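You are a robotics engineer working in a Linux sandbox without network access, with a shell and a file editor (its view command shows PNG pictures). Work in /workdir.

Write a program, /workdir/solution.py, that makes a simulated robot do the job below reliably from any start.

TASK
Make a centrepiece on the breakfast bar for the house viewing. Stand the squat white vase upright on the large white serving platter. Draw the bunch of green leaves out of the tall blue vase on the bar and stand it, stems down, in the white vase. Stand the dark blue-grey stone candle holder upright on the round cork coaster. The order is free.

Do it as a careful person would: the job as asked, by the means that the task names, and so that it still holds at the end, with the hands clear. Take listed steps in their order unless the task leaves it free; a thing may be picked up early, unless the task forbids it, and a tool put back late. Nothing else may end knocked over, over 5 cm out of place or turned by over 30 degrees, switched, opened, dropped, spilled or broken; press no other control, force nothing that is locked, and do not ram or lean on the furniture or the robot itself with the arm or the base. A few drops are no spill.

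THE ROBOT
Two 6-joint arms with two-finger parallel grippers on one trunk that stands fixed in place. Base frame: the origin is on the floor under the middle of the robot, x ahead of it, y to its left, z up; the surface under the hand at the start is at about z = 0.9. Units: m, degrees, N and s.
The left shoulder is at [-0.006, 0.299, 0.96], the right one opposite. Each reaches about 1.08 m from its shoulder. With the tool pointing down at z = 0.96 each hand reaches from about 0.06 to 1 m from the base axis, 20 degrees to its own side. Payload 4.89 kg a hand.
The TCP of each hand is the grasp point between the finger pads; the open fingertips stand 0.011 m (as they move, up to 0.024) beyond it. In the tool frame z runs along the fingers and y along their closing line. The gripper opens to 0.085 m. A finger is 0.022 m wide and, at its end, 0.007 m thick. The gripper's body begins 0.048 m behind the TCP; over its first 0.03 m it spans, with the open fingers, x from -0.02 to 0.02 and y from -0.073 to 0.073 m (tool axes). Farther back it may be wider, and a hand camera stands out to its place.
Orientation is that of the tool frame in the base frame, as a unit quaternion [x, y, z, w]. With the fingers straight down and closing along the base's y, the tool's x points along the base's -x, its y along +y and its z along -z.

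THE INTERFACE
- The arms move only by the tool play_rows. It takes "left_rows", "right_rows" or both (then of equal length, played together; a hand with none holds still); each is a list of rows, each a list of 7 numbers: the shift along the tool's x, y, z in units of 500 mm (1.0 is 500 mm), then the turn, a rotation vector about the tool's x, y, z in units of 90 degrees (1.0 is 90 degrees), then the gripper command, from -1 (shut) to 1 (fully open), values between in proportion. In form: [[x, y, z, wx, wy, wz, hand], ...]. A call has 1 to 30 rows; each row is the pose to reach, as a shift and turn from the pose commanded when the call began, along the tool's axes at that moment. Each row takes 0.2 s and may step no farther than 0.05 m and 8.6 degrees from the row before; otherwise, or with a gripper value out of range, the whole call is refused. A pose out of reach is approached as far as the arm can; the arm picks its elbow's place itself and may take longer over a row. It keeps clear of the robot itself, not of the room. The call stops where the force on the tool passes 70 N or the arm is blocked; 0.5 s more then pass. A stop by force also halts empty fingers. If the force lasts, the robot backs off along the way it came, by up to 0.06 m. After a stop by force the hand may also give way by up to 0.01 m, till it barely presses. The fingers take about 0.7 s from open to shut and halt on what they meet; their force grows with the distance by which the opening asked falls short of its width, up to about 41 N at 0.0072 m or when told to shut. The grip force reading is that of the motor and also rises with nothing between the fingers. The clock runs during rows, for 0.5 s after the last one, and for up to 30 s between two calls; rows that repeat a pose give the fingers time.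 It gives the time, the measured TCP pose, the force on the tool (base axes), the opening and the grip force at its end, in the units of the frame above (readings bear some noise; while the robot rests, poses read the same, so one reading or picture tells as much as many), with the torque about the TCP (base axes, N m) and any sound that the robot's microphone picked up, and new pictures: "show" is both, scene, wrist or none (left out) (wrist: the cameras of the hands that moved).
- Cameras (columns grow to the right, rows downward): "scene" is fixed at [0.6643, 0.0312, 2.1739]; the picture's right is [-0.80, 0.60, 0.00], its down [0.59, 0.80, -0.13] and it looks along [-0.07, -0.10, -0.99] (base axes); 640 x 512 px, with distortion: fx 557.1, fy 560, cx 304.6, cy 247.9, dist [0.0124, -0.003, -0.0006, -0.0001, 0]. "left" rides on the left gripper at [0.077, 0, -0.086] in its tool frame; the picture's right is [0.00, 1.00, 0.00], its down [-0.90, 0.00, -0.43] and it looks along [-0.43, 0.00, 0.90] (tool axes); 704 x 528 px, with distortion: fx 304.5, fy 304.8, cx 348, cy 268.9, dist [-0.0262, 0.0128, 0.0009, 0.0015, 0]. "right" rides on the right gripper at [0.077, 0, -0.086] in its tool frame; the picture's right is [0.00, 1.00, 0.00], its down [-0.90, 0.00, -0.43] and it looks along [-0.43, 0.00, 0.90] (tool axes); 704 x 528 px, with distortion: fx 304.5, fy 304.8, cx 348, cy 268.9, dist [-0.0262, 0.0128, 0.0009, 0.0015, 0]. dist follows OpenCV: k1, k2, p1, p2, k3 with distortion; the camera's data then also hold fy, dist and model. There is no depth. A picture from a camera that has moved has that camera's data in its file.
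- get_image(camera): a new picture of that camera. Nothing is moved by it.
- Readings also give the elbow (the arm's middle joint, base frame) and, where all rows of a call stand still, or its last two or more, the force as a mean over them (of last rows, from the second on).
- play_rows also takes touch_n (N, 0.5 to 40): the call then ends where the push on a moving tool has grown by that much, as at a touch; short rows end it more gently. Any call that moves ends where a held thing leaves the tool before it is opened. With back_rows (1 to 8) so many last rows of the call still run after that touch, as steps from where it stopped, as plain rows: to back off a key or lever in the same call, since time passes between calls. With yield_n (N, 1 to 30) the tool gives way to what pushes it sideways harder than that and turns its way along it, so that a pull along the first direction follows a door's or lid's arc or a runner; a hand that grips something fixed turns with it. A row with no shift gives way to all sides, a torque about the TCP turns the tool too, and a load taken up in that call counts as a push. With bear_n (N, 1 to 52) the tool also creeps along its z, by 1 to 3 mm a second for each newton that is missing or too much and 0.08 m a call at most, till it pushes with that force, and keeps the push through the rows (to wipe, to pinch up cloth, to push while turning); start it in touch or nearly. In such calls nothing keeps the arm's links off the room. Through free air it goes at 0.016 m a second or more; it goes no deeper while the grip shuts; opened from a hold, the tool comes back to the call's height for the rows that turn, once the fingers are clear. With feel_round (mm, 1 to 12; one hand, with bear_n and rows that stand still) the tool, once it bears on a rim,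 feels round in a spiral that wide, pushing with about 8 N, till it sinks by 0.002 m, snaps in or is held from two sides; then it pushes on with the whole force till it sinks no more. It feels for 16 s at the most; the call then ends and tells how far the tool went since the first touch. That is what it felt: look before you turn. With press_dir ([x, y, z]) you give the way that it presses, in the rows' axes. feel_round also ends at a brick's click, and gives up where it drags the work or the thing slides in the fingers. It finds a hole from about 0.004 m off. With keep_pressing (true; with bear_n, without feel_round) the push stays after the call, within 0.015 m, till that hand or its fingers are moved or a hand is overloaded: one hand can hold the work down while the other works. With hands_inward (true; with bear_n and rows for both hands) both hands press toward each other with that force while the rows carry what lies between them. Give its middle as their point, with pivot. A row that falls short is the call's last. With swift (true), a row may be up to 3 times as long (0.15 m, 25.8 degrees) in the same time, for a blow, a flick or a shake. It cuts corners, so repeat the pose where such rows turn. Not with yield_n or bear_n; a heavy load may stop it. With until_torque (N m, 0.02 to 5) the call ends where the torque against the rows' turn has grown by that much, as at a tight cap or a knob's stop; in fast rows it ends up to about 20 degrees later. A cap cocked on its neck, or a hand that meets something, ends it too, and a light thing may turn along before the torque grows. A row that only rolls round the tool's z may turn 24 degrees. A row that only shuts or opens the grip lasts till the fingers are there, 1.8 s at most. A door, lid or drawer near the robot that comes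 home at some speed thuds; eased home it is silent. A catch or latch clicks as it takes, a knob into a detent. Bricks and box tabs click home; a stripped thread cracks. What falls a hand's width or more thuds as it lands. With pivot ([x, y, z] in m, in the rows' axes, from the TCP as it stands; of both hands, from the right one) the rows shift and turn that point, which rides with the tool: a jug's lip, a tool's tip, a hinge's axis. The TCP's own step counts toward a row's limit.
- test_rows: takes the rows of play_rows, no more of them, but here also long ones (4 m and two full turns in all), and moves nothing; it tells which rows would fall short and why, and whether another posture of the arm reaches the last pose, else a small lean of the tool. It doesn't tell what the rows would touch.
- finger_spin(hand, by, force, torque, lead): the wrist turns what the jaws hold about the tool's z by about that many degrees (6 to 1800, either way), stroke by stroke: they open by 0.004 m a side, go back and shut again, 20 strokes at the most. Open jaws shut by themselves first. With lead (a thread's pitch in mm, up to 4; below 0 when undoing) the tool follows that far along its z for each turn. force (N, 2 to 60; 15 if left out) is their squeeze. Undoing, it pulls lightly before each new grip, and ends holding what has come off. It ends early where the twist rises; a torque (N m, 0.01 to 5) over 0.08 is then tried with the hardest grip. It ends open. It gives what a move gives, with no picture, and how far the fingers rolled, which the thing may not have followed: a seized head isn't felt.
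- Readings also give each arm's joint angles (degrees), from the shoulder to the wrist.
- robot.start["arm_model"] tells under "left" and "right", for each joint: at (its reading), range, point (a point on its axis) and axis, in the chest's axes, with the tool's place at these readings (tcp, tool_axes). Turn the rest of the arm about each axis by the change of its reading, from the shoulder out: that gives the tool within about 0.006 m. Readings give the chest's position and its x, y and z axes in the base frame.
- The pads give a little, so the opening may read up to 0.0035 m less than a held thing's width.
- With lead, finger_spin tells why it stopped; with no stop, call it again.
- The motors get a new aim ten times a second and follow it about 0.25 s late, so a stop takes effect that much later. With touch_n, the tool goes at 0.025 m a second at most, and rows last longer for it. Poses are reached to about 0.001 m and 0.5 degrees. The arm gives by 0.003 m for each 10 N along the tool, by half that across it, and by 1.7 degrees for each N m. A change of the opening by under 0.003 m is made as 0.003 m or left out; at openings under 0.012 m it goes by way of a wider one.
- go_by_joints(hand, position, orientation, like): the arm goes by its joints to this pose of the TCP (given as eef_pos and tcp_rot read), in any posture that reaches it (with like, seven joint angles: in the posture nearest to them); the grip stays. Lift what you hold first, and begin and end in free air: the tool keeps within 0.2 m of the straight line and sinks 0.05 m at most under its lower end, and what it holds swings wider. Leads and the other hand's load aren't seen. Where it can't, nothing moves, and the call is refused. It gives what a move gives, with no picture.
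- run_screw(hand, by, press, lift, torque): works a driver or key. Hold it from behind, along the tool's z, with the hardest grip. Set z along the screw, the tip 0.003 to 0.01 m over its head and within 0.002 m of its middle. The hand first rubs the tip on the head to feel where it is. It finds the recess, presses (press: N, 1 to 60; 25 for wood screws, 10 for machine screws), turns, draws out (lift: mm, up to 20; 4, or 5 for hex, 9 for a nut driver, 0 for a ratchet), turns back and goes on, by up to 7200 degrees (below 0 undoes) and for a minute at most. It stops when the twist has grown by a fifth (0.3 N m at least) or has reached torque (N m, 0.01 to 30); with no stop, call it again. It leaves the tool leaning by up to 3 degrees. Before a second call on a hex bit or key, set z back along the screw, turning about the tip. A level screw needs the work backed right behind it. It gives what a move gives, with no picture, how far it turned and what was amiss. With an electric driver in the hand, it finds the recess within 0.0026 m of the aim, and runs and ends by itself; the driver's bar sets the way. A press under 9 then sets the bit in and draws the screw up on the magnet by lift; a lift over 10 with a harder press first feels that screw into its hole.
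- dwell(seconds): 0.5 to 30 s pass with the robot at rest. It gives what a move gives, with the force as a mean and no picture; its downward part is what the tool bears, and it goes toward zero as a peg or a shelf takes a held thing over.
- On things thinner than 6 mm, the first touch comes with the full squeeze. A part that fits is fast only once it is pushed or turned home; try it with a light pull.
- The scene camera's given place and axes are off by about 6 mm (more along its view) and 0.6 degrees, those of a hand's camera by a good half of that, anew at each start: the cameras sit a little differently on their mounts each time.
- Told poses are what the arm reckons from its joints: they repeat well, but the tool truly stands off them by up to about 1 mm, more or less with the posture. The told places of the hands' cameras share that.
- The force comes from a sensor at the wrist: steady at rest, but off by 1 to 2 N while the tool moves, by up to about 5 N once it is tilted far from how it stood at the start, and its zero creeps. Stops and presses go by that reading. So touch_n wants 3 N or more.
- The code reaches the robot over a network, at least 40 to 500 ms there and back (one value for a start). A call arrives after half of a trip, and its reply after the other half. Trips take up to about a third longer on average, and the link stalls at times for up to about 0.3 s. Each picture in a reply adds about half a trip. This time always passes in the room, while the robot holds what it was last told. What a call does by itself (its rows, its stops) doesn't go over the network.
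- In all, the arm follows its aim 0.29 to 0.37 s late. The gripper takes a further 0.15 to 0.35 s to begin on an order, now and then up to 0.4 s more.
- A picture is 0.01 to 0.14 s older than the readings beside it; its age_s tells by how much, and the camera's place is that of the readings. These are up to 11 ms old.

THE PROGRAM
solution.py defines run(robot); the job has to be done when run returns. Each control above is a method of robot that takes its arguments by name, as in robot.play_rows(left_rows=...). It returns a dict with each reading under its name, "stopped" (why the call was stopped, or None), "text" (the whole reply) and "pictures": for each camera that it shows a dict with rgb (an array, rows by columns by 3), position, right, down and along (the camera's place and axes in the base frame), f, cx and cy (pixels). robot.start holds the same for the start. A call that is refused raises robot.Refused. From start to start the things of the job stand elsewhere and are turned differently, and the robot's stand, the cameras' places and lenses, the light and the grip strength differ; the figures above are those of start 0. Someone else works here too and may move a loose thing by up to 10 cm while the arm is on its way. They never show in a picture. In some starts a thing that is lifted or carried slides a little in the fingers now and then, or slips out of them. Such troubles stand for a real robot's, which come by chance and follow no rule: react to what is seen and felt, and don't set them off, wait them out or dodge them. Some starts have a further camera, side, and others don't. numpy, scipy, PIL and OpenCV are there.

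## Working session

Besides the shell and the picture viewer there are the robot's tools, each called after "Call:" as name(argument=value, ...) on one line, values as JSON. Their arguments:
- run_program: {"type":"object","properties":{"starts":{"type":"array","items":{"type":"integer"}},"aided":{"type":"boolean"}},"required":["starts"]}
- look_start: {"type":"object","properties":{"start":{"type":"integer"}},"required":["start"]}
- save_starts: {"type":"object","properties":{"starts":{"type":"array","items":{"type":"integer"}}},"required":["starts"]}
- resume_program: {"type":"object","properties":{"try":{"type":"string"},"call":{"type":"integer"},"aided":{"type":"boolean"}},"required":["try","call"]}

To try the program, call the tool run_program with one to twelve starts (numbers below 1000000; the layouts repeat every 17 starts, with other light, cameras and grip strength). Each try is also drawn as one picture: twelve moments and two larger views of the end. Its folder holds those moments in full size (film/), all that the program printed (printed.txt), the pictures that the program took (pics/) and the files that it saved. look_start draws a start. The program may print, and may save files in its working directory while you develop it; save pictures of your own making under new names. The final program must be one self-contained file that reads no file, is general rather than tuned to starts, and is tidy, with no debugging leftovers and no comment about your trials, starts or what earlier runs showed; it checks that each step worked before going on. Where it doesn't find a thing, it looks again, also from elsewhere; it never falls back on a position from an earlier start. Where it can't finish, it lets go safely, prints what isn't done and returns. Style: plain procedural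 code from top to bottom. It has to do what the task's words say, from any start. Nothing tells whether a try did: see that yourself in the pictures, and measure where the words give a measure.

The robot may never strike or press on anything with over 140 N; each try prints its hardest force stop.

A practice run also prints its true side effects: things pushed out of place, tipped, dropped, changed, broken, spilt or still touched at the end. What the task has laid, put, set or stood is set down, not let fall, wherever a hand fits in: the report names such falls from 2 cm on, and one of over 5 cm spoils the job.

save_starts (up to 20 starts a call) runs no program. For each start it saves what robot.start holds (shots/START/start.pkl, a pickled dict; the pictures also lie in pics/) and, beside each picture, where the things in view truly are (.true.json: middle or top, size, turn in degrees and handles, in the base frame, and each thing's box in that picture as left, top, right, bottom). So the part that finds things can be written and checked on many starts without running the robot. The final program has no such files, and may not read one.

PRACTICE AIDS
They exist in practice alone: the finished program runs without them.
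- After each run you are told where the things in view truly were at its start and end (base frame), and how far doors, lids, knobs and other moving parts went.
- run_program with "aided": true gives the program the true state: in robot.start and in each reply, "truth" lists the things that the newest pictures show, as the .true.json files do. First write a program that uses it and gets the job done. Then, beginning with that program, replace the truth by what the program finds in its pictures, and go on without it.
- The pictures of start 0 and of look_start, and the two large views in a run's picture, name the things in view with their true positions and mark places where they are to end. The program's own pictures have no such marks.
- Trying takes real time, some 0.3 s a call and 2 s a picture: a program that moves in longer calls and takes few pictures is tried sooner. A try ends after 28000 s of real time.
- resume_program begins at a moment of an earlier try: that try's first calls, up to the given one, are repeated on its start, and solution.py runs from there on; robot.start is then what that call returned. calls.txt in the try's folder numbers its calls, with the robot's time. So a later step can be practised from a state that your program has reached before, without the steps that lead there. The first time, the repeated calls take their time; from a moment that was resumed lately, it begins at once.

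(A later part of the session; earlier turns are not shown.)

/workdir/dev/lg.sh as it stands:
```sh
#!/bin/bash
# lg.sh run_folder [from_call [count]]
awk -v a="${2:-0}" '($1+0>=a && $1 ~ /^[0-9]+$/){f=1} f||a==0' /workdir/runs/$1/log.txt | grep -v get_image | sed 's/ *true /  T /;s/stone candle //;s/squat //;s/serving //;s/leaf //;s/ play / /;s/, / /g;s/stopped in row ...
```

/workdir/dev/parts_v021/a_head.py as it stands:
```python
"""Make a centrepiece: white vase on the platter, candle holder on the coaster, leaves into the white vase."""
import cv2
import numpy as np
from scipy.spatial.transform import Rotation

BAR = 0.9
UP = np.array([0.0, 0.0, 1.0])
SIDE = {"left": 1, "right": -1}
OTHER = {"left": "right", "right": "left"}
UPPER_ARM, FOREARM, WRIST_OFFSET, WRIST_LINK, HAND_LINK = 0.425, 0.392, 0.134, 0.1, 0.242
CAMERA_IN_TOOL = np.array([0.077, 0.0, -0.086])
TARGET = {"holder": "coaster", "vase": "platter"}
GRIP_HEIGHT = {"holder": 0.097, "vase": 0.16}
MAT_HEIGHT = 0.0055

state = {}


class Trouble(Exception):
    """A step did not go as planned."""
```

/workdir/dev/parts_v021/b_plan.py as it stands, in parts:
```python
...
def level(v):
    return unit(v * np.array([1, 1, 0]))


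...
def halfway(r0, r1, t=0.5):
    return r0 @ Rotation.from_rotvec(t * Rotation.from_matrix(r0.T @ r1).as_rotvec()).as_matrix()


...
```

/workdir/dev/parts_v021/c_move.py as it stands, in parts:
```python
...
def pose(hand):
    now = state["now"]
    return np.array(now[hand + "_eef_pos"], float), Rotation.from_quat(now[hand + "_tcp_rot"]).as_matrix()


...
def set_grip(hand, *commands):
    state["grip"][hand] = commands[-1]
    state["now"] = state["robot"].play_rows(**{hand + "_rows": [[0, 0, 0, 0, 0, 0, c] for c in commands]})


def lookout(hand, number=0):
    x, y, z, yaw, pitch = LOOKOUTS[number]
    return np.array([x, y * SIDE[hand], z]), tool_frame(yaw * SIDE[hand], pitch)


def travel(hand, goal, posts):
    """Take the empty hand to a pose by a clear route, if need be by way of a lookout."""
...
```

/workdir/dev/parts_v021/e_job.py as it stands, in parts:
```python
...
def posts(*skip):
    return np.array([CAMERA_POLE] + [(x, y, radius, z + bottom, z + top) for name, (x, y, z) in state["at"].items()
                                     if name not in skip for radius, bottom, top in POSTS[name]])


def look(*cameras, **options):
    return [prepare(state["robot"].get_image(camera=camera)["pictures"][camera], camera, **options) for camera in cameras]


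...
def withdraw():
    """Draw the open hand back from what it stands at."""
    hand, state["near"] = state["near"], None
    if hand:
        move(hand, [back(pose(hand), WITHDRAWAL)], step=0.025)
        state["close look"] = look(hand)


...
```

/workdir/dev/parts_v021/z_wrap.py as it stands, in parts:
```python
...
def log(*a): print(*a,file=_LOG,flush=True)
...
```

```bash
cd /workdir/dev; n=$(grep -B6 'bunch has slipped' ../runs/018_start12/log.txt | grep -oE '^[0-9]+' | head -1); ./lg.sh 018_start12 $((n-14)) 40
```

```text
155 322.4 right 4 [0.6287 -0.3771 1.4209] F [1.2 -0.5 -1.2] w 0.0556 31.0   stops so far: 2 the hardest at 75 N
  T bunch [0.725 -0.318 1.378] -56.0 40 1.157
156 325.3 right 11 [0.6886 -0.3767 1.396] F [-12.5 -2.2 -4.0] w 0.0576 18.6   stops so far: 3 the hardest at 81 N STOP the force on the tool passed it
  T bunch [0.782 -0.319 1.352] -55.0 38 1.132
   !! the bunch was stopped: STOP the force on the tool passed its limit at 81 N (the readings are from after the stop)
157 326.7 left 2 [0.4201 0.3801 1.3798] F [1.1 -0.4 -0.7] w 0.0851 0.0   stops so far: 3 the hardest at 81 N
  T bunch [0.782 -0.319 1.351] -54.0 38 1.131
158 328.4 right 4 [0.6605 -0.3778 1.4073] F [1.3 -0.3 -1.2] w 0.0572 29.8   stops so far: 3 the hardest at 81 N
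  T bunch [0.751 -0.318 1.36] -54.0 37 1.138
159 330.2 right 4 [0.6275 -0.3767 1.4202] F [1.6 -0.1 -1.6] w 0.0572 29.7   stops so far: 3 the hardest at 81 N
  T bunch [0.716 -0.316 1.371] -54.0 37 1.149
160 332.9 right 11 [0.6945 -0.372 1.3949] F [-4.1 0.7 -2.0] w 0.0713 2.9   stops so far: 4 the hardest at 81 N STOP the force on the tool passed its
  T bunch [0.78 -0.313 1.342] -56.0 34 1.121
   !! the bunch was stopped: STOP the force on the tool passed its limit at 74 N (the readings are from after the stop)
161 335.1 left 2 [0.4186 0.3799 1.3806] F [1.2 -0.9 -0.3] w 0.0851 0.1   stops so far: 4 the hardest at 81 N
  T bunch [0.776 -0.317 1.342] -55.0 33 1.121
162 336.9 right 4 [0.6648 -0.3757 1.4073] F [1.5 -0.8 -1.0] w 0.0592 30.2   stops so far: 4 the hardest at 81 N
  T bunch [0.747 -0.318 1.348] -54.0 31 1.126
163 338.7 right 4 [0.6286 -0.3777 1.4206] F [1.0 -0.4 -1.3] w 0.0589 30.8   stops so far: 4 the hardest at 81 N
  T bunch [0.71 -0.32 1.361] -54.0 31 1.138
164 341.9 right 11 [0.6871 -0.3737 1.3966] F [-2.4 -1.1 -0.2] w 0.0592 22.8   stops so far: 5 the hardest at 81 N STOP the force on the tool passed it
  T bunch [0.764 -0.319 1.325] -60.0 30 1.102
   !! the bunch was stopped: STOP the force on the tool passed its limit at 72 N (the readings are from after the stop)
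165 343.3 left 2 [0.4197 0.3796 1.3807] F [0.6 0.3 -0.1] w 0.0851 0.1   stops so far: 5 the hardest at 81 N
  T bunch [0.764 -0.318 1.325] -59.0 31 1.101
166 345.1 right 4 [0.6589 -0.3758 1.4072] F [1.1 -0.6 -0.9] w 0.0592 30.9   stops so far: 5 the hardest at 81 N
  T bunch [0.733 -0.319 1.335] -59.0 31 1.112
167 346.8 right 4 [0.628 -0.3772 1.4203] F [1.4 -0.5 -1.1] w 0.0592 30.4   stops so far: 5 the hardest at 81 N
  T bunch [0.701 -0.32 1.346] -59.0 31 1.124
168 349.4 right 11 [0.6926 -0.3734 1.4023] F [-0.1 0.5 2.1] w 0.072 0.0   stops so far: 6 the hardest at 81 N STOP the force on the tool passed its
  T bunch [0.754 -0.319 1.279] -78.0 31 1.066
   !! the bunch was stopped: STOP the force on the tool passed its limit at 77 N (the readings are from after the stop)
169 351.7 left 2 [0.4213 0.3794 1.3796] F [0.5 0.3 -0.2] w 0.0851 0.0   heard: thud thud thud stops so far: 6 the hardest at 81 N
  T bunch [0.288 -0.87 0.159] -162.0 71 0.027
170 353.4 right 4 [0.6611 -0.3759 1.4099] F [1.7 -0.4 -0.6] w 0.0 26.1   stops so far: 6 the hardest at 81 N
  T bunch [0.386 -0.829 0.054] -78.0 77 -0.07
   !! the bunch has slipped out of the fingers
171 355.2 right 2 [0.661 -0.3757 1.4102] F [1.2 -0.3 -0.4] w 0.0209 0.0   stops so far: 6 the hardest at 81 N
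  T bunch [0.386 -0.827 0.053] -78.0 77 -0.067
172 357.1 right 5 [0.661 -0.3758 1.4404] F [1.7 -0.4 -0.7] w 0.0209 0.0   stops so far: 6 the hardest at 81 N
```

```bash
cd /workdir/dev; cat > parts/y_drop.py <<'E'

import os as _os
_bring=bring
_rs=np.random.default_rng(int.from_bytes(_os.urandom(4),'little'))
_DROP={'name':_rs.choice(['vase','holder']),'r':_rs.uniform(0.07,0.16),'far':_rs.random()<0.5}
class _Stop(BaseException): pass
def bring(hand,name,hover):
    if _DROP['name']!=name: return _bring(hand,name,hover)
    _DROP['name']=None
    c=state['at']['platter'];p=pose(hand)[0]
    way=level(hover[0]-c) if name=='holder' and _DROP['far'] else level(p-c)
    goal=np.append((c+_DROP['r']*way)[:2],hover[0][2]),halfway(pose(hand)[1],hover[1])
    _bring(hand,name,goal)
    set_grip(hand,1,1)
    state['robot'].dwell(seconds=3);look('scene',hand)
    log('   !! DROP',name,round(_DROP['r'],3))
    state['held']=None;state['load'][hand]=None
    withdraw()
    for h in SIDE: travel(h,lookout(h),posts())
    look('scene','left','right')
    raise _Stop
_run2=run
def run(robot):
    try: _run2(robot)
    except _Stop: pass
E
cd parts; cat a_head.py b_plan.py c_move.py d_see.py e_job.py y_drop.py z_wrap.py > ../../solution.py
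```

```text
(no output)
```

Call:
run_program(starts=[0,1,2,3,4,5,6,7,9,10,12,13], aided=true)

```text
start 0: the program ran to its end; ended at 115 s after 66 calls; force stops 0; side effects: none; picture: runs/023_start0/film.png
truly, at the start (base frame, m): stone candle holder middle [0.684, -0.322, 0.962], turned -68.0 degrees; coaster middle [0.418, 0.405, 0.903], turned -119.0 degrees; squat vase middle [0.924, -0.093, 0.988], turned 112.0 degrees; serving platter middle [0.677, -0.057, 0.912], turned -94.0 degrees; leaf bunch middle [0.75, -0.37, 1.092], turned -90.0 degrees; tealight middle [0.56, 0.24, 0.908], turned -90.0 degrees
truly, at the end (base frame, m): stone candle holder middle [0.624, 0.037, 0.983], turned -36.0 degrees; coaster middle [0.418, 0.405, 0.903], turned -119.0 degrees; squat vase middle [0.924, -0.093, 0.988], turned 112.0 degrees; serving platter middle [0.677, -0.057, 0.912], turned -94.0 degrees; leaf bunch middle [0.75, -0.37, 1.092], turned -90.0 degrees
holder has moved by 0.062 m
right hand was stopped: stopped in row 5 (right

start 1: the program ran to its end; ended at 115 s after 83 calls; force stops 0; side effects: white vase tipped; picture: runs/023_start1/film.png
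truly, at the start (base frame, m): stone candle holder middle [0.684, -0.272, 0.962], turned -68.0 degrees; coaster middle [0.392, 0.504, 0.903], turned 117.0 degrees; squat vase middle [0.65, -0.015, 0.988], turned -15.0 degrees; serving platter middle [0.377, 0.021, 0.912], turned -65.0 degrees; leaf bunch middle [0.75, -0.32, 1.092], turned -90.0 degrees; white vase top [0.65, -0.015, 0.906], turned -15.0 degrees
truly, at the end (base frame, m): stone candle holder middle [0.387, 0.502, 0.968], turned 8.0 degrees; coaster middle [0.392, 0.505, 0.903], turned 117.0 degrees; squat vase middle [0.329, 0.023, 0.962], turned -81.0 degrees; serving platter middle [0.376, 0.021, 0.912], turned -65.0 degrees; leaf bunch middle [0.75, -0.32, 1.092], turned -90.0 degrees; white vase top [0.411, 0.027, 0.959], turned -81.0 degrees
holder has moved by 0.046 m

start 2: the program ran to its end; ended at 62 s after 41 calls; force stops 0; side effects: candle holder tipped; picture: runs/023_start2/film.png
truly, at the start (base frame, m): stone candle holder middle [0.734, -0.272, 0.962], turned -68.0 degrees; coaster middle [0.555, 0.416, 0.903], turned 24.0 degrees; squat vase middle [0.771, -0.095, 0.988], turned -40.0 degrees; serving platter middle [0.49, -0.07, 0.912], turned -156.0 degrees; leaf bunch middle [0.8, -0.32, 1.092], turned -90.0 degrees; white vase top [0.771, -0.095, 0.906], turned -40.0 degrees
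truly, at the end (base frame, m): stone candle holder middle [0.496, -0.066, 0.939], turned -48.0 degrees; coaster middle [0.555, 0.416, 0.903], turned 24.0 degrees; squat vase middle [0.771, -0.095, 0.988], turned -40.0 degrees; serving platter middle [0.493, -0.069, 0.912], turned -159.0 degrees; leaf bunch middle [0.8, -0.32, 1.092], turned -90.0 degrees; white vase top [0.771, -0.095, 0.906], turned -40.0 degrees
holder has moved by 0.061 m

start 3: the program ran to its end; ended at 79 s after 43 calls; force stops 0; side effects: none; picture: runs/023_start3/film.png
truly, at the start (base frame, m): stone candle holder middle [0.684, -0.272, 0.962], turned -68.0 degrees; coaster middle [0.501, 0.495, 0.903], turned 59.0 degrees; squat vase middle [0.857, -0.018, 0.988], turned -173.0 degrees; serving platter middle [0.433, -0.018, 0.912], turned -100.0 degrees; leaf bunch middle [0.75, -0.32, 1.092], turned -90.0 degrees
truly, at the end (base frame, m): stone candle holder middle [0.484, -0.058, 0.974], turned -15.0 degrees; coaster middle [0.501, 0.495, 0.903], turned 59.0 degrees; squat vase middle [0.857, -0.018, 0.988], turned -173.0 degrees; serving platter middle [0.433, -0.018, 0.912], turned -100.0 degrees; leaf bunch middle [0.75, -0.32, 1.092], turned -90.0 degrees
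holder has moved by 0.075 m

start 4: the program ran to its end; ended at 99 s after 68 calls; force stops 0; side effects: white vase tipped; picture: runs/023_start4/film.png
truly, at the start (base frame, m): stone candle holder middle [0.684, -0.222, 0.962], turned -68.0 degrees; coaster middle [0.456, 0.4, 0.903], turned 122.0 degrees; squat vase middle [0.738, 0.022, 0.988], turned 67.0 degrees; serving platter middle [0.458, 0.005, 0.912], turned 82.0 degrees; leaf bunch middle [0.75, -0.27, 1.092], turned -90.0 degrees
truly, at the end (base frame, m): stone candle holder middle [0.457, 0.399, 0.968], turned 3.0 degrees; coaster middle [0.456, 0.4, 0.903], turned 122.0 degrees; squat vase middle [0.728, 0.048, 0.957], turned 100.0 degrees; serving platter middle [0.458, 0.005, 0.912], turned 82.0 degrees; leaf bunch middle [0.75, -0.27, 1.092], turned -90.0 degrees; white vase top [0.647, 0.034, 0.954], turned 100.0 degrees

start 5: the program ran to its end; ended at 47 s after 32 calls; force stops 0; side effects: candle holder tipped; picture: runs/023_start5/film.png
truly, at the start (base frame, m): stone candle holder middle [0.684, -0.222, 0.962], turned -68.0 degrees; coaster middle [0.374, 0.41, 0.903], turned 97.0 degrees; squat vase middle [0.735, -0.028, 0.988], turned 19.0 degrees; serving platter middle [0.451, -0.007, 0.912], turned 73.0 degrees; leaf bunch middle [0.75, -0.27, 1.092], turned -90.0 degrees
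truly, at the end (base frame, m): stone candle holder middle [0.608, -0.183, 0.934], turned -50.0 degrees; coaster middle [0.374, 0.41, 0.903], turned 97.0 degrees; squat vase middle [0.735, -0.028, 0.988], turned 19.0 degrees; serving platter middle [0.449, -0.009, 0.912], turned 75.0 degrees; leaf bunch middle [0.75, -0.27, 1.092], turned -90.0 degrees

start 6: the program ran to its end; ended at 109 s after 77 calls; force stops 0; side effects: white vase tipped; picture: runs/023_start6/film.png
truly, at the start (base frame, m): stone candle holder middle [0.734, -0.272, 0.962], turned -68.0 degrees; coaster middle [0.498, 0.292, 0.903], turned 25.0 degrees; squat vase middle [0.917, 0.017, 0.988], turned -59.0 degrees; serving platter middle [0.608, -0.055, 0.912], turned 93.0 degrees; leaf bunch middle [0.8, -0.32, 1.092], turned -90.0 degrees
truly, at the end (base frame, m): stone candle holder middle [0.496, 0.293, 0.968], turned -67.0 degrees; coaster middle [0.498, 0.292, 0.903], turned 25.0 degrees; squat vase middle [0.86, 0.032, 0.957], turned -75.0 degrees; serving platter middle [0.608, -0.055, 0.912], turned 93.0 degrees; leaf bunch middle [0.8, -0.32, 1.092], turned -90.0 degrees; white vase top [0.781, 0.012, 0.954], turned -75.0 degrees
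right hand fell short
right hand fell short

start 7: the program ran to its end; ended at 69 s after 36 calls; force stops 0; side effects: none; picture: runs/023_start7/film.png
truly, at the start (base frame, m): stone candle holder middle [0.684, -0.222, 0.962], turned -68.0 degrees; coaster middle [0.444, 0.603, 0.903], turned -116.0 degrees; squat vase middle [0.849, -0.033, 0.988], turned 58.0 degrees; serving platter middle [0.497, 0.078, 0.912], turned 90.0 degrees; leaf bunch middle [0.75, -0.27, 1.092], turned -90.0 degrees
truly, at the end (base frame, m): stone candle holder middle [0.487, 0.14, 0.973], turned -22.0 degrees; coaster middle [0.444, 0.603, 0.903], turned -116.0 degrees; squat vase middle [0.849, -0.033, 0.988], turned 58.0 degrees; serving platter middle [0.497, 0.078, 0.912], turned 90.0 degrees; leaf bunch middle [0.75, -0.27, 1.092], turned -90.0 degrees

start 9: the program ran to its end; ended at 99 s after 66 calls; force stops 0; side effects: white vase tipped; picture: runs/023_start9/film.png
truly, at the start (base frame, m): stone candle holder middle [0.734, -0.272, 0.962], turned -68.0 degrees; coaster middle [0.631, 0.188, 0.903], turned 18.0 degrees; squat vase middle [0.766, -0.033, 0.988], turned 18.0 degrees; serving platter middle [0.413, 0.126, 0.912], turned 89.0 degrees; leaf bunch middle [0.8, -0.32, 1.092], turned -90.0 degrees; white vase top [0.766, -0.033, 0.906], turned 18.0 degrees
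truly, at the end (base frame, m): stone candle holder middle [0.636, 0.185, 0.968], turned -68.0 degrees; coaster middle [0.631, 0.188, 0.903], turned 18.0 degrees; squat vase middle [0.694, 0.052, 0.957], turned 75.0 degrees; serving platter middle [0.413, 0.126, 0.912], turned 89.0 degrees; leaf bunch middle [0.8, -0.32, 1.092], turned -90.0 degrees; white vase top [0.614, 0.069, 0.954], turned 75.0 degrees

start 10: the program ran to its end; ended at 103 s after 72 calls; force stops 0; side effects: white vase tipped; picture: runs/023_start10/film.png
truly, at the start (base frame, m): stone candle holder middle [0.684, -0.222, 0.962], turned -68.0 degrees; coaster middle [0.45, 0.553, 0.903], turned 64.0 degrees; squat vase middle [0.658, 0.044, 0.988], turned -99.0 degrees; serving platter middle [0.375, 0.146, 0.912], turned -100.0 degrees; leaf bunch middle [0.75, -0.27, 1.092], turned -90.0 degrees
truly, at the end (base frame, m): stone candle holder middle [0.456, 0.548, 0.968], turned 21.0 degrees; coaster middle [0.45, 0.553, 0.903], turned 64.0 degrees; squat vase middle [0.336, 0.15, 0.962], turned -98.0 degrees; serving platter middle [0.375, 0.146, 0.912], turned -100.0 degrees; leaf bunch middle [0.75, -0.27, 1.092], turned -90.0 degrees; white vase top [0.417, 0.14, 0.959], turned -98.0 degrees
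truly, parts that move: kettle switch turns from 0 (shut) to 14 (open) degrees: 0 at the start, 0 to 0 on the way, 0 at the end

start 12: the program ran to its end; ended at 60 s after 36 calls; force stops 0; side effects: none; picture: runs/023_start12/film.png
truly, at the start (base frame, m): stone candle holder middle [0.684, -0.322, 0.962], turned -68.0 degrees; coaster middle [0.443, 0.483, 0.903], turned -94.0 degrees; squat vase middle [0.768, -0.24, 0.988], turned -90.0 degrees; serving platter middle [0.59, 0.022, 0.912], turned 71.0 degrees; leaf bunch middle [0.75, -0.37, 1.092], turned -90.0 degrees; tealight middle [0.56, 0.24, 0.908], turned -90.0 degrees
truly, at the end (base frame, m): stone candle holder middle [0.569, 0.078, 0.973], turned -40.0 degrees; coaster middle [0.443, 0.483, 0.903], turned -94.0 degrees; squat vase middle [0.768, -0.24, 0.988], turned -90.0 degrees; serving platter middle [0.59, 0.022, 0.912], turned 71.0 degrees; leaf bunch middle [0.75, -0.37, 1.092], turned -90.0 degrees

start 13: the program ran to its end; ended at 53 s after 32 calls; force stops 0; side effects: candle holder tipped; picture: runs/023_start13/film.png
truly, at the start (base frame, m): stone candle holder middle [0.734, -0.272, 0.962], turned -68.0 degrees; coaster middle [0.518, 0.341, 0.903], turned 97.0 degrees; squat vase middle [0.888, -0.084, 0.988], turned -5.0 degrees; serving platter middle [0.448, -0.101, 0.912], turned 23.0 degrees; leaf bunch middle [0.8, -0.32, 1.092], turned -90.0 degrees
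truly, at the end (base frame, m): stone candle holder middle [0.438, -0.107, 0.939], turned -23.0 degrees; coaster middle [0.518, 0.341, 0.903], turned 97.0 degrees; squat vase middle [0.888, -0.084, 0.988], turned -5.0 degrees; serving platter middle [0.446, -0.1, 0.912], turned 23.0 degrees; leaf bunch middle [0.8, -0.32, 1.092], turned -90.0 degrees
```

```bash
cd /workdir/runs; for d in 023_*; do n=$(grep DROP $d/log.txt | awk '{print $3}'); echo $d $(grep DROP $d/log.txt) $(grep "true.*$n " $d/log.txt | grep -v tall| tail -1) $(grep "true.*platter" $d/log.txt | tail -1 | cut -c20-50) $(tail -2 $d/log.txt | head -1 | cut -c1-12); done
```

```text
023_start0 !! DROP holder 0.118 true stone candle holder [0.624, 0.037, 0.983] -36.0 12 0.913 platter [0.677, -0.057, 0.912] 66 get_image
023_start1 !! DROP vase 0.122 true squat vase [0.329, 0.023, 0.962] -81.0 88 0.886 platter [0.376, 0.021, 0.912] - 83 get_image
023_start10 !! DROP vase 0.083 true squat vase [0.336, 0.15, 0.962] -98.0 88 0.891 platter [0.375, 0.146, 0.912] - 72 get_image
023_start12 !! DROP holder 0.073 true stone candle holder [0.569, 0.078, 0.973] -40.0 11 0.903 platter [0.59, 0.022, 0.912] 71 36 get_image
023_start13 !! DROP holder 0.111 true stone candle holder [0.438, -0.107, 0.939] -23.0 90 0.904 platter [0.446, -0.1, 0.912] 23 32 get_image
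023_start2 !! DROP holder 0.099 true stone candle holder [0.496, -0.066, 0.939] -48.0 90 0.904 platter [0.493, -0.069, 0.912] 41 get_image
023_start3 !! DROP holder 0.083 true stone candle holder [0.484, -0.058, 0.974] -15.0 13 0.903 platter [0.433, -0.018, 0.912] 43 get_image
023_start4 !! DROP vase 0.144 true squat vase [0.728, 0.048, 0.957] 100.0 88 0.879 platter [0.458, 0.005, 0.912] 8 68 get_image
023_start5 !! DROP holder 0.149 true stone candle holder [0.608, -0.183, 0.934] -50.0 90 0.899 platter [0.449, -0.009, 0.912] 32 get_image
023_start6 !! DROP vase 0.139 true squat vase [0.86, 0.032, 0.957] -75.0 88 0.881 platter [0.608, -0.055, 0.912] 77 get_image
023_start7 !! DROP holder 0.085 true stone candle holder [0.487, 0.14, 0.973] -22.0 13 0.901 platter [0.497, 0.078, 0.912] 9 36 get_image
023_start9 !! DROP vase 0.149 true squat vase [0.694, 0.052, 0.957] 75.0 88 0.874 platter [0.413, 0.126, 0.912] 8 66 get_image
```

```bash
cd /workdir/dev; n=$(grep -B8 'fell short' ../runs/023_start6/log.txt | grep -oE '^[0-9]+' | head -1); grep plan_carry ../runs/023_start6/log.txt; ./lg.sh 023_start6 $((n-8)) 62 | grep -v '# locate'
```

```text
   # plan_carry holder 6.2 right p30 y-20 y20
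   # plan_carry vase 7.0 left p45 y-50 y-50
   # plan_carry holder 7.0 right p45 y-10 y-10
   # plan_carry vase 7.0 left p45 y-50 y-50
   # plan_carry vase 7.0 left p45 y-50 y-50
1 2.8 left 10 [0.4205 0.3795 1.3801] F [-0.5 -0.2 -0.1] w 0.0853 0.0   
2 4.9 right 7 [0.4204 -0.3798 1.3799] F [0.2 0.3 0.1] w 0.0853 0.1   
   # map_foliage [800 -340 1175] 1.78
   # find_wall err [-8 -1]
   # plan_carry holder 6.2 right p30 y-20 y20
   # plan_carry vase 7.0 left p45 y-50 y-50
6 14.2 right 13 [0.6365 -0.2371 1.0562] F [2.0 -1.6 3.6] w 0.0853 0.0   
  T tall vase [0.808 -0.331 1.013] -90.0 0 0.9
8 16.3 right 6 [0.6864 -0.2563 1.041] F [-6.7 -4.7 32.7] w 0.0864 3.8   
  T holder [0.683 -0.287 0.966] -67.0 7 0.898
   !! the right hand fell short
9 18.4 right 7 [0.6015 -0.2221 1.0822] F [3.1 -1.9 2.3] w 0.0853 0.0   
  T holder [0.675 -0.286 0.962] -67.0 0 0.9
   !! the right hand fell short
10 19.5 left 2 [0.4199 0.3809 1.3799] F [-0.5 0.5 0.6] w 0.0853 0.1   
11 22.7 right 12 [0.4192 -0.3788 1.3802] F [0.7 -0.1 0.0] w 0.0853 0.1   
   # map_foliage [800 -340 1175] 1.83
   # plan_carry holder 7.0 right p45 y-10 y-10
   # plan_carry vase 7.0 left p45 y-50 y-50
15 31.5 right 12 [0.592 -0.2729 1.0808] F [1.6 -1.4 2.1] w 0.0853 0.1   
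17 33.6 right 6 [0.639 -0.2806 1.0397] F [1.6 -0.4 2.1] w 0.0853 0.0   
19 35.5 right 5 [0.6815 -0.2869 0.9968] F [1.9 -1.1 2.2] w 0.0853 0.1   
20 38.1 right 2 [0.6806 -0.2868 0.9968] F [1.7 -0.8 2.3] w 0.0673 40.0   
21 39.0 right 1 [0.6806 -0.2868 0.9967] F [2.1 -0.8 2.0] w 0.0673 40.7   
23 40.8 right 5 [0.6812 -0.2868 1.0398] F [2.3 -1.3 -4.1] w 0.0673 39.8   
  T holder [0.675 -0.286 1.005] -67.0 0 0.943
   # check_hold foot [681 -287 943] tilt 0 err [6 -1 0]
25 42.9 right 6 [0.6313 -0.2788 1.0401] F [2.7 -1.2 -4.1] w 0.0673 40.5   
  T holder [0.625 -0.278 1.005] -67.0 0 0.943
   # check_hold foot [631 -279 943] tilt 0 err [6 -1 0]
27 45.3 right 6 [0.6093 -0.1837 1.0401] F [2.3 -1.2 -4.2] w 0.0673 40.8   
  T holder [0.603 -0.183 1.005] -67.0 0 0.943
   # check_hold foot [609 -184 943] tilt 0 err [6 -1 0]
29 47.4 right 6 [0.589 -0.0881 1.0399] F [2.0 -1.4 -4.3] w 0.0673 40.5   
  T holder [0.583 -0.087 1.005] -67.0 1 0.943
  T tealight [0.61 0.29 0.908] -90.0 0 0.9
   # check_hold foot [589 -89 943] tilt 0 err [6 -1 0]
31 49.6 right 6 [0.5671 0.0067 1.0401] F [2.2 -1.6 -4.1] w 0.0673 40.3   
  T holder [0.561 0.008 1.005] -67.0 0 0.943
   # check_hold foot [567 7 943] tilt 0 err [6 -1 0]
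33 51.7 right 6 [0.5446 0.102 1.04] F [1.7 -1.5 -4.2] w 0.0673 39.7   
  T holder [0.539 0.103 1.005] -67.0 0 0.943
  T holder [0.538 0.103 1.005] -67.0 0 0.943
   # check_hold foot [544 102 943] tilt 0 err [6 -1 0]
35 53.9 right 6 [0.524 0.1972 1.0406] F [2.0 -1.5 -4.5] w 0.0673 40.6   
  T holder [0.518 0.198 1.006] -67.0 0 0.943
   # check_hold foot [524 197 944] tilt 0 err [6 -1 0]
37 56.1 right 6 [0.5018 0.2917 1.0398] F [1.6 -1.4 -4.2] w 0.0673 40.3   
  T holder [0.496 0.293 1.005] -67.0 0 0.943
```

```bash
cd /workdir/dev; cat load.py; cat show.py; ls ../runs/023_start1/pics | tail -8
```

```text
import pickle,json,glob,sys,time
def parts(*ns): return ''.join(open(f'/workdir/dev/parts/{n}.py').read() for n in ns)
NAMES={'vase':'squat vase','holder':'stone candle holder','platter':'serving platter','coaster':'coaster','bunch':'leaf bunch','tall':'tall vase'}
def shot(s):
    import numpy as np
    d=pickle.load(open(f'/workdir/shots/{s}/start.pkl','rb'));T={}
    for t in json.load(open(f'/workdir/shots/{s}/pics/000_scene.true.json'))['things']:
        for k,n in NAMES.items():
            if t['name']==n: T[k]=np.array(t['centre'][:2]+[t['foot_top_z'][0]])
    T['tall']=T['bunch']+[0.008,-0.011,-0.006]
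    return d,T
def pic(png):
    import numpy as np,cv2
    c=json.load(open(png[:-4]+'.json'))
    c={k:(np.array(v,float) if isinstance(v,list) else v) for k,v in c.items()}
    c['rgb']=cv2.imread(png)[:,:,::-1].copy();c['file']=png;c['name']=png[:-4].split('_')[-1]
    return c
def run_pics(run):
    """[(png, call, truth{name:(centre,yaw,tilt,foot z)}, widths)] from log.txt"""
    import re,numpy as np
    files=sorted(glob.glob(f'/workdir/runs/{run}/pics/*.png'));out=[];T={};W={'left':0.085,'right':0.085};pend=[];call=0;i=3
    files=[f for f in files if 'side' not in f];pend=[(f,0) for f in files[:3]]
    def flush():
        for f,c in pend: out.append((f,c,dict(T),dict(W)))
        pend.clear()
    for l in open(f'/workdir/runs/{run}/log.txt'):
        m=re.match(r'\s+true (.*) (\[.*\]) (\S+) (\S+) (\S+)',l)
        if m:
            for k,n in NAMES.items():
                if n==m[1]: T[k]=(np.array(eval(m[2])),eval(m[3]),eval(m[4]),float(m[5]))
            continue
        m=re.match(r'(\d+) ',l)
        if not m: continue
        flush();call=int(m[1])
        w=re.search(r'(left|right) \d+ \[.* w (\S+) ',l)
        if w: W[w[1]]=float(w[2])
        n=1 if ('get_image' in l or ' wrist ' in l) else 2 if ' both ' in l else 3 if ' both3 ' in l else 0
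        pend+=[(f,call) for f in files[i:i+n]];i+=n
    flush()
    assert len(files)-2<=i<=len(files),(run,i,len(files))
    return out
def base(t):
    import numpy as np
    return np.array([t[0][0],t[0][1],t[3]])
def replay(run,G,want=lambda f,c:True):
    """yields prepared pictures of a run that has replies.pkl, with truth"""
    import numpy as np
    R=pickle.load(open(f'/workdir/runs/{run}/replies.pkl','rb'));d=R[0];st=G['state']
    st.update(shoulder={h:np.array(d['chest position'])+d['arm_model'][h]['point'][0] for h in ('left','right')},load={'left':None,'right':None});st['bar tone']={}
    for f,c,T,W in run_pics(run):
        if c>0 and not want(f,c): continue
        st['now']=R[max(k for k in R if k<=c and 'left_eef_pos' in R[k])]
        p=pic(f);p=G['prepare'](p,p['name'])
        if want(f,c): yield p,c,T,W
"""show.py run cols scale call[,call..] [overlay names]: pictures of calls, upright, with true outlines"""
import sys; sys.path.insert(0,'/workdir/dev')
from load import *
exec(parts('a_head','b_plan','c_move','d_see'))
cols,sc=int(sys.argv[1]),float(sys.argv[2]);ims=[]
for a in sys.argv[3:]:
    run,cs=a.split(':')[:2];calls=[int(c) for c in cs.split(',')];names=a.split(':')[2].split(',') if a.count(':')>1 else []
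    for p,c,T,W in replay(run,globals(),lambda f,c:c in calls):
        im=p['rgb'][:,:,::-1].copy()
        for n in names:
            if n=='clear': im[p['clear']==0]//=3;continue
            b=base(T[n]);pts,_=outline(n,p['position']-b)
            for u in project(p,b+pts): cv2.circle(im,tuple(u.round().astype(int).tolist()),1,(0,0,255),-1)
        if p['name']!='scene': im=im[::-1,::-1].copy()
        im=cv2.resize(cv2.copyMakeBorder(im,0,528-im.shape[0],0,704-im.shape[1],0),None,fx=sc,fy=sc,interpolation=cv2.INTER_AREA)
        cv2.putText(im,f"{run[4:]} {c} {p['name']}",(3,12),0,0.4,(0,255,255));ims.append(im)
ims+=[ims[0]*0]*(-len(ims)%cols)
cv2.imwrite('/workdir/dev/m.png',np.vstack([np.hstack(ims[i:i+cols]) for i in range(0,len(ims),cols)]))
091_left.json
091_left.png
095_scene.json
095_scene.png
096_left.json
096_left.png
097_right.json
097_right.png
```

```bash
cd /workdir/dev; head -30 ../runs/023_start6/log.txt | cut -c1-170; cd ../runs; grep -h -B7 'has moved' 0{19,20,22,23}*/log.txt | grep -E 'true (stone|squat)|# locate|has moved' | cut -c1-100 | tail -42
```

```text
      true stone candle holder [0.734, -0.272, 0.962] -68.0 0 0.9
      true coaster [0.498, 0.292, 0.903] 25.0 0 0.9
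      true squat vase [0.917, 0.017, 0.988] -59.0 0 0.9
      true serving platter [0.608, -0.055, 0.912] 93.0 0 0.9
      true leaf bunch [0.8, -0.32, 1.092] -90.0 1 0.906
1 2.8 play left 10 [0.4205, 0.3795, 1.3801] F [-0.5, -0.2, -0.1] w 0.0853 0.0   
2 4.9 play right 7 [0.4204, -0.3798, 1.3799] F [0.2, 0.3, 0.1] w 0.0853 0.1   
3 get_image scene
4 get_image left
5 get_image right
   # map_foliage [800, -340, 1175] 1.78
   # locate tall vase [815, -332, 900] err  q 0.56 [0.13, 0.35, 0.21]
   # locate vase [921, 14, 900] err [4, -3] q 0.99 [0.56, 0.43, 0.17]
   # locate holder [736, -273, 900] err [2, -1] q 0.85 [0.48, 0.37, 0.35]
   # locate platter [609, -55, 900] err [1, 0] q 1.21 [0.6, 0.61, 0.5]
   # locate coaster [502, 292, 900] err [4, 0] q 0.96 [0.46, 0.5, 0.47]
   # find_wall err [-8, -1]
   # plan_carry holder 6.2 right p30 y-20 y20
   # plan_carry vase 7.0 left p45 y-50 y-50
6 14.2 play right 13 [0.6365, -0.2371, 1.0562] F [2.0, -1.6, 3.6] w 0.0853 0.0   
      true tall vase [0.808, -0.331, 1.013] -90.0 0 0.9
7 get_image right
   # locate holder [735, -271, 900] err [1, 1] q 0.45 [0.45]
8 16.3 play right 6 [0.6864, -0.2563, 1.041] F [-6.7, -4.7, 32.7] w 0.0864 3.8   
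      true stone candle holder [0.683, -0.287, 0.966] -67.0 7 0.898
   !! the right hand fell short
9 18.4 play right 7 [0.6015, -0.2221, 1.0822] F [3.1, -1.9, 2.3] w 0.0853 0.0   
      true stone candle holder [0.675, -0.286, 0.962] -67.0 0 0.9
   !! the right hand fell short
10 19.5 play left 2 [0.4199, 0.3809, 1.3799] F [-0.5, 0.5, 0.6] w 0.0853 0.1   
   # locate holder [621, -233, 900] err [-4, 2] q 0.43 [0.43]
   !! the holder has moved by 0.061 m
   # locate holder [673, -265, 900] err [-11, 7] q 0.44 [0.44]
      true stone candle holder [0.735, -0.21, 0.962] -67.0 0 0.9
   # locate holder [722, -206, 900] err [-13, 4] q 0.38 [0.38]
   !! the holder has moved by 0.076 m
      true stone candle holder [0.719, -0.278, 0.962] -63.0 0 0.9
      true stone candle holder [0.725, -0.271, 0.962] -63.0 0 0.9
   # locate holder [713, -264, 900] err [-12, 7] q 0.47 [0.47]
   !! the holder has moved by 0.067 m
   # locate holder [675, -222, 900] err [-9, 0] q 0.41 [0.41]
      true stone candle holder [0.73, -0.152, 0.962] -69.0 0 0.9
   # locate holder [727, -156, 900] err [-3, -4] q 0.37 [0.37]
   !! the holder has moved by 0.082 m
   # locate holder [681, -217, 900] err [-3, 5] q 0.34 [0.34]
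      true stone candle holder [0.66, -0.149, 0.962] -76.0 0 0.9
   # locate holder [660, -148, 900] err [0, 1] q 0.32 [0.32]
   !! the holder has moved by 0.072 m
   # locate holder [733, -269, 900] err [-1, 3] q 0.44 [0.44]
      true stone candle holder [0.785, -0.187, 0.962] -62.0 0 0.9
   # locate holder [780, -186, 900] err [-5, 1] q 0.45 [0.45]
   !! the holder has moved by 0.095 m
   # locate coaster [445, 603, 900] err [1, 0] q 0.35 [0.24, 0.11, 0.04, 0.0]
      true squat vase [0.89, -0.027, 0.988] 58.0 0 0.9
      true squat vase [0.909, -0.024, 0.988] 58.0 0 0.9
   # locate vase [907, -20, 900] err [-2, 4] q 0.40 [0.4]
   !! the vase has moved by 0.059 m
      true stone candle holder [0.702, -0.275, 0.962] -73.0 0 0.9
      true stone candle holder [0.71, -0.254, 0.962] -74.0 0 0.9
   # locate holder [701, -259, 900] err [-9, -5] q 0.44 [0.44]
   !! the holder has moved by 0.062 m
      true stone candle holder [0.689, -0.23, 0.965] -67.0 4 0.899
      true stone candle holder [0.689, -0.231, 0.962] -67.0 0 0.9
   # locate holder [687, -226, 900] err [-2, 5] q 0.46 [0.46]
   !! the holder has moved by 0.046 m
      true stone candle holder [0.743, -0.215, 0.962] -65.0 0 0.9
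   # locate holder [745, -210, 900] err [2, 5] q 0.45 [0.45]
   !! the holder has moved by 0.061 m
   # locate holder [671, -264, 900] err [-13, 8] q 0.45 [0.45]
      true stone candle holder [0.713, -0.201, 0.962] -62.0 0 0.9
   # locate holder [705, -198, 900] err [-8, 3] q 0.36 [0.36]
   !! the holder has moved by 0.075 m
```

```bash
cd /workdir/dev
python3 - <<'E'
import sys; sys.path.insert(0,'/workdir/dev')
from load import *
import cv2,numpy as np
ims=[]
for s in (1,4,2,5,0,3):
    fs=[f for f in sorted(glob.glob(f'/workdir/runs/023_start{s}/pics/*.png')) if 'side' not in f][-3:]
    for f in fs:
        im=cv2.imread(f)
        if 'scene' not in f: im=im[::-1,::-1]
        ims.append(cv2.resize(im,(400,300),interpolation=cv2.INTER_AREA))
cv2.imwrite('m.png',np.vstack([np.hstack(ims[i:i+3]) for i in range(0,12,3)]))
E
```

```text
(no output)
```

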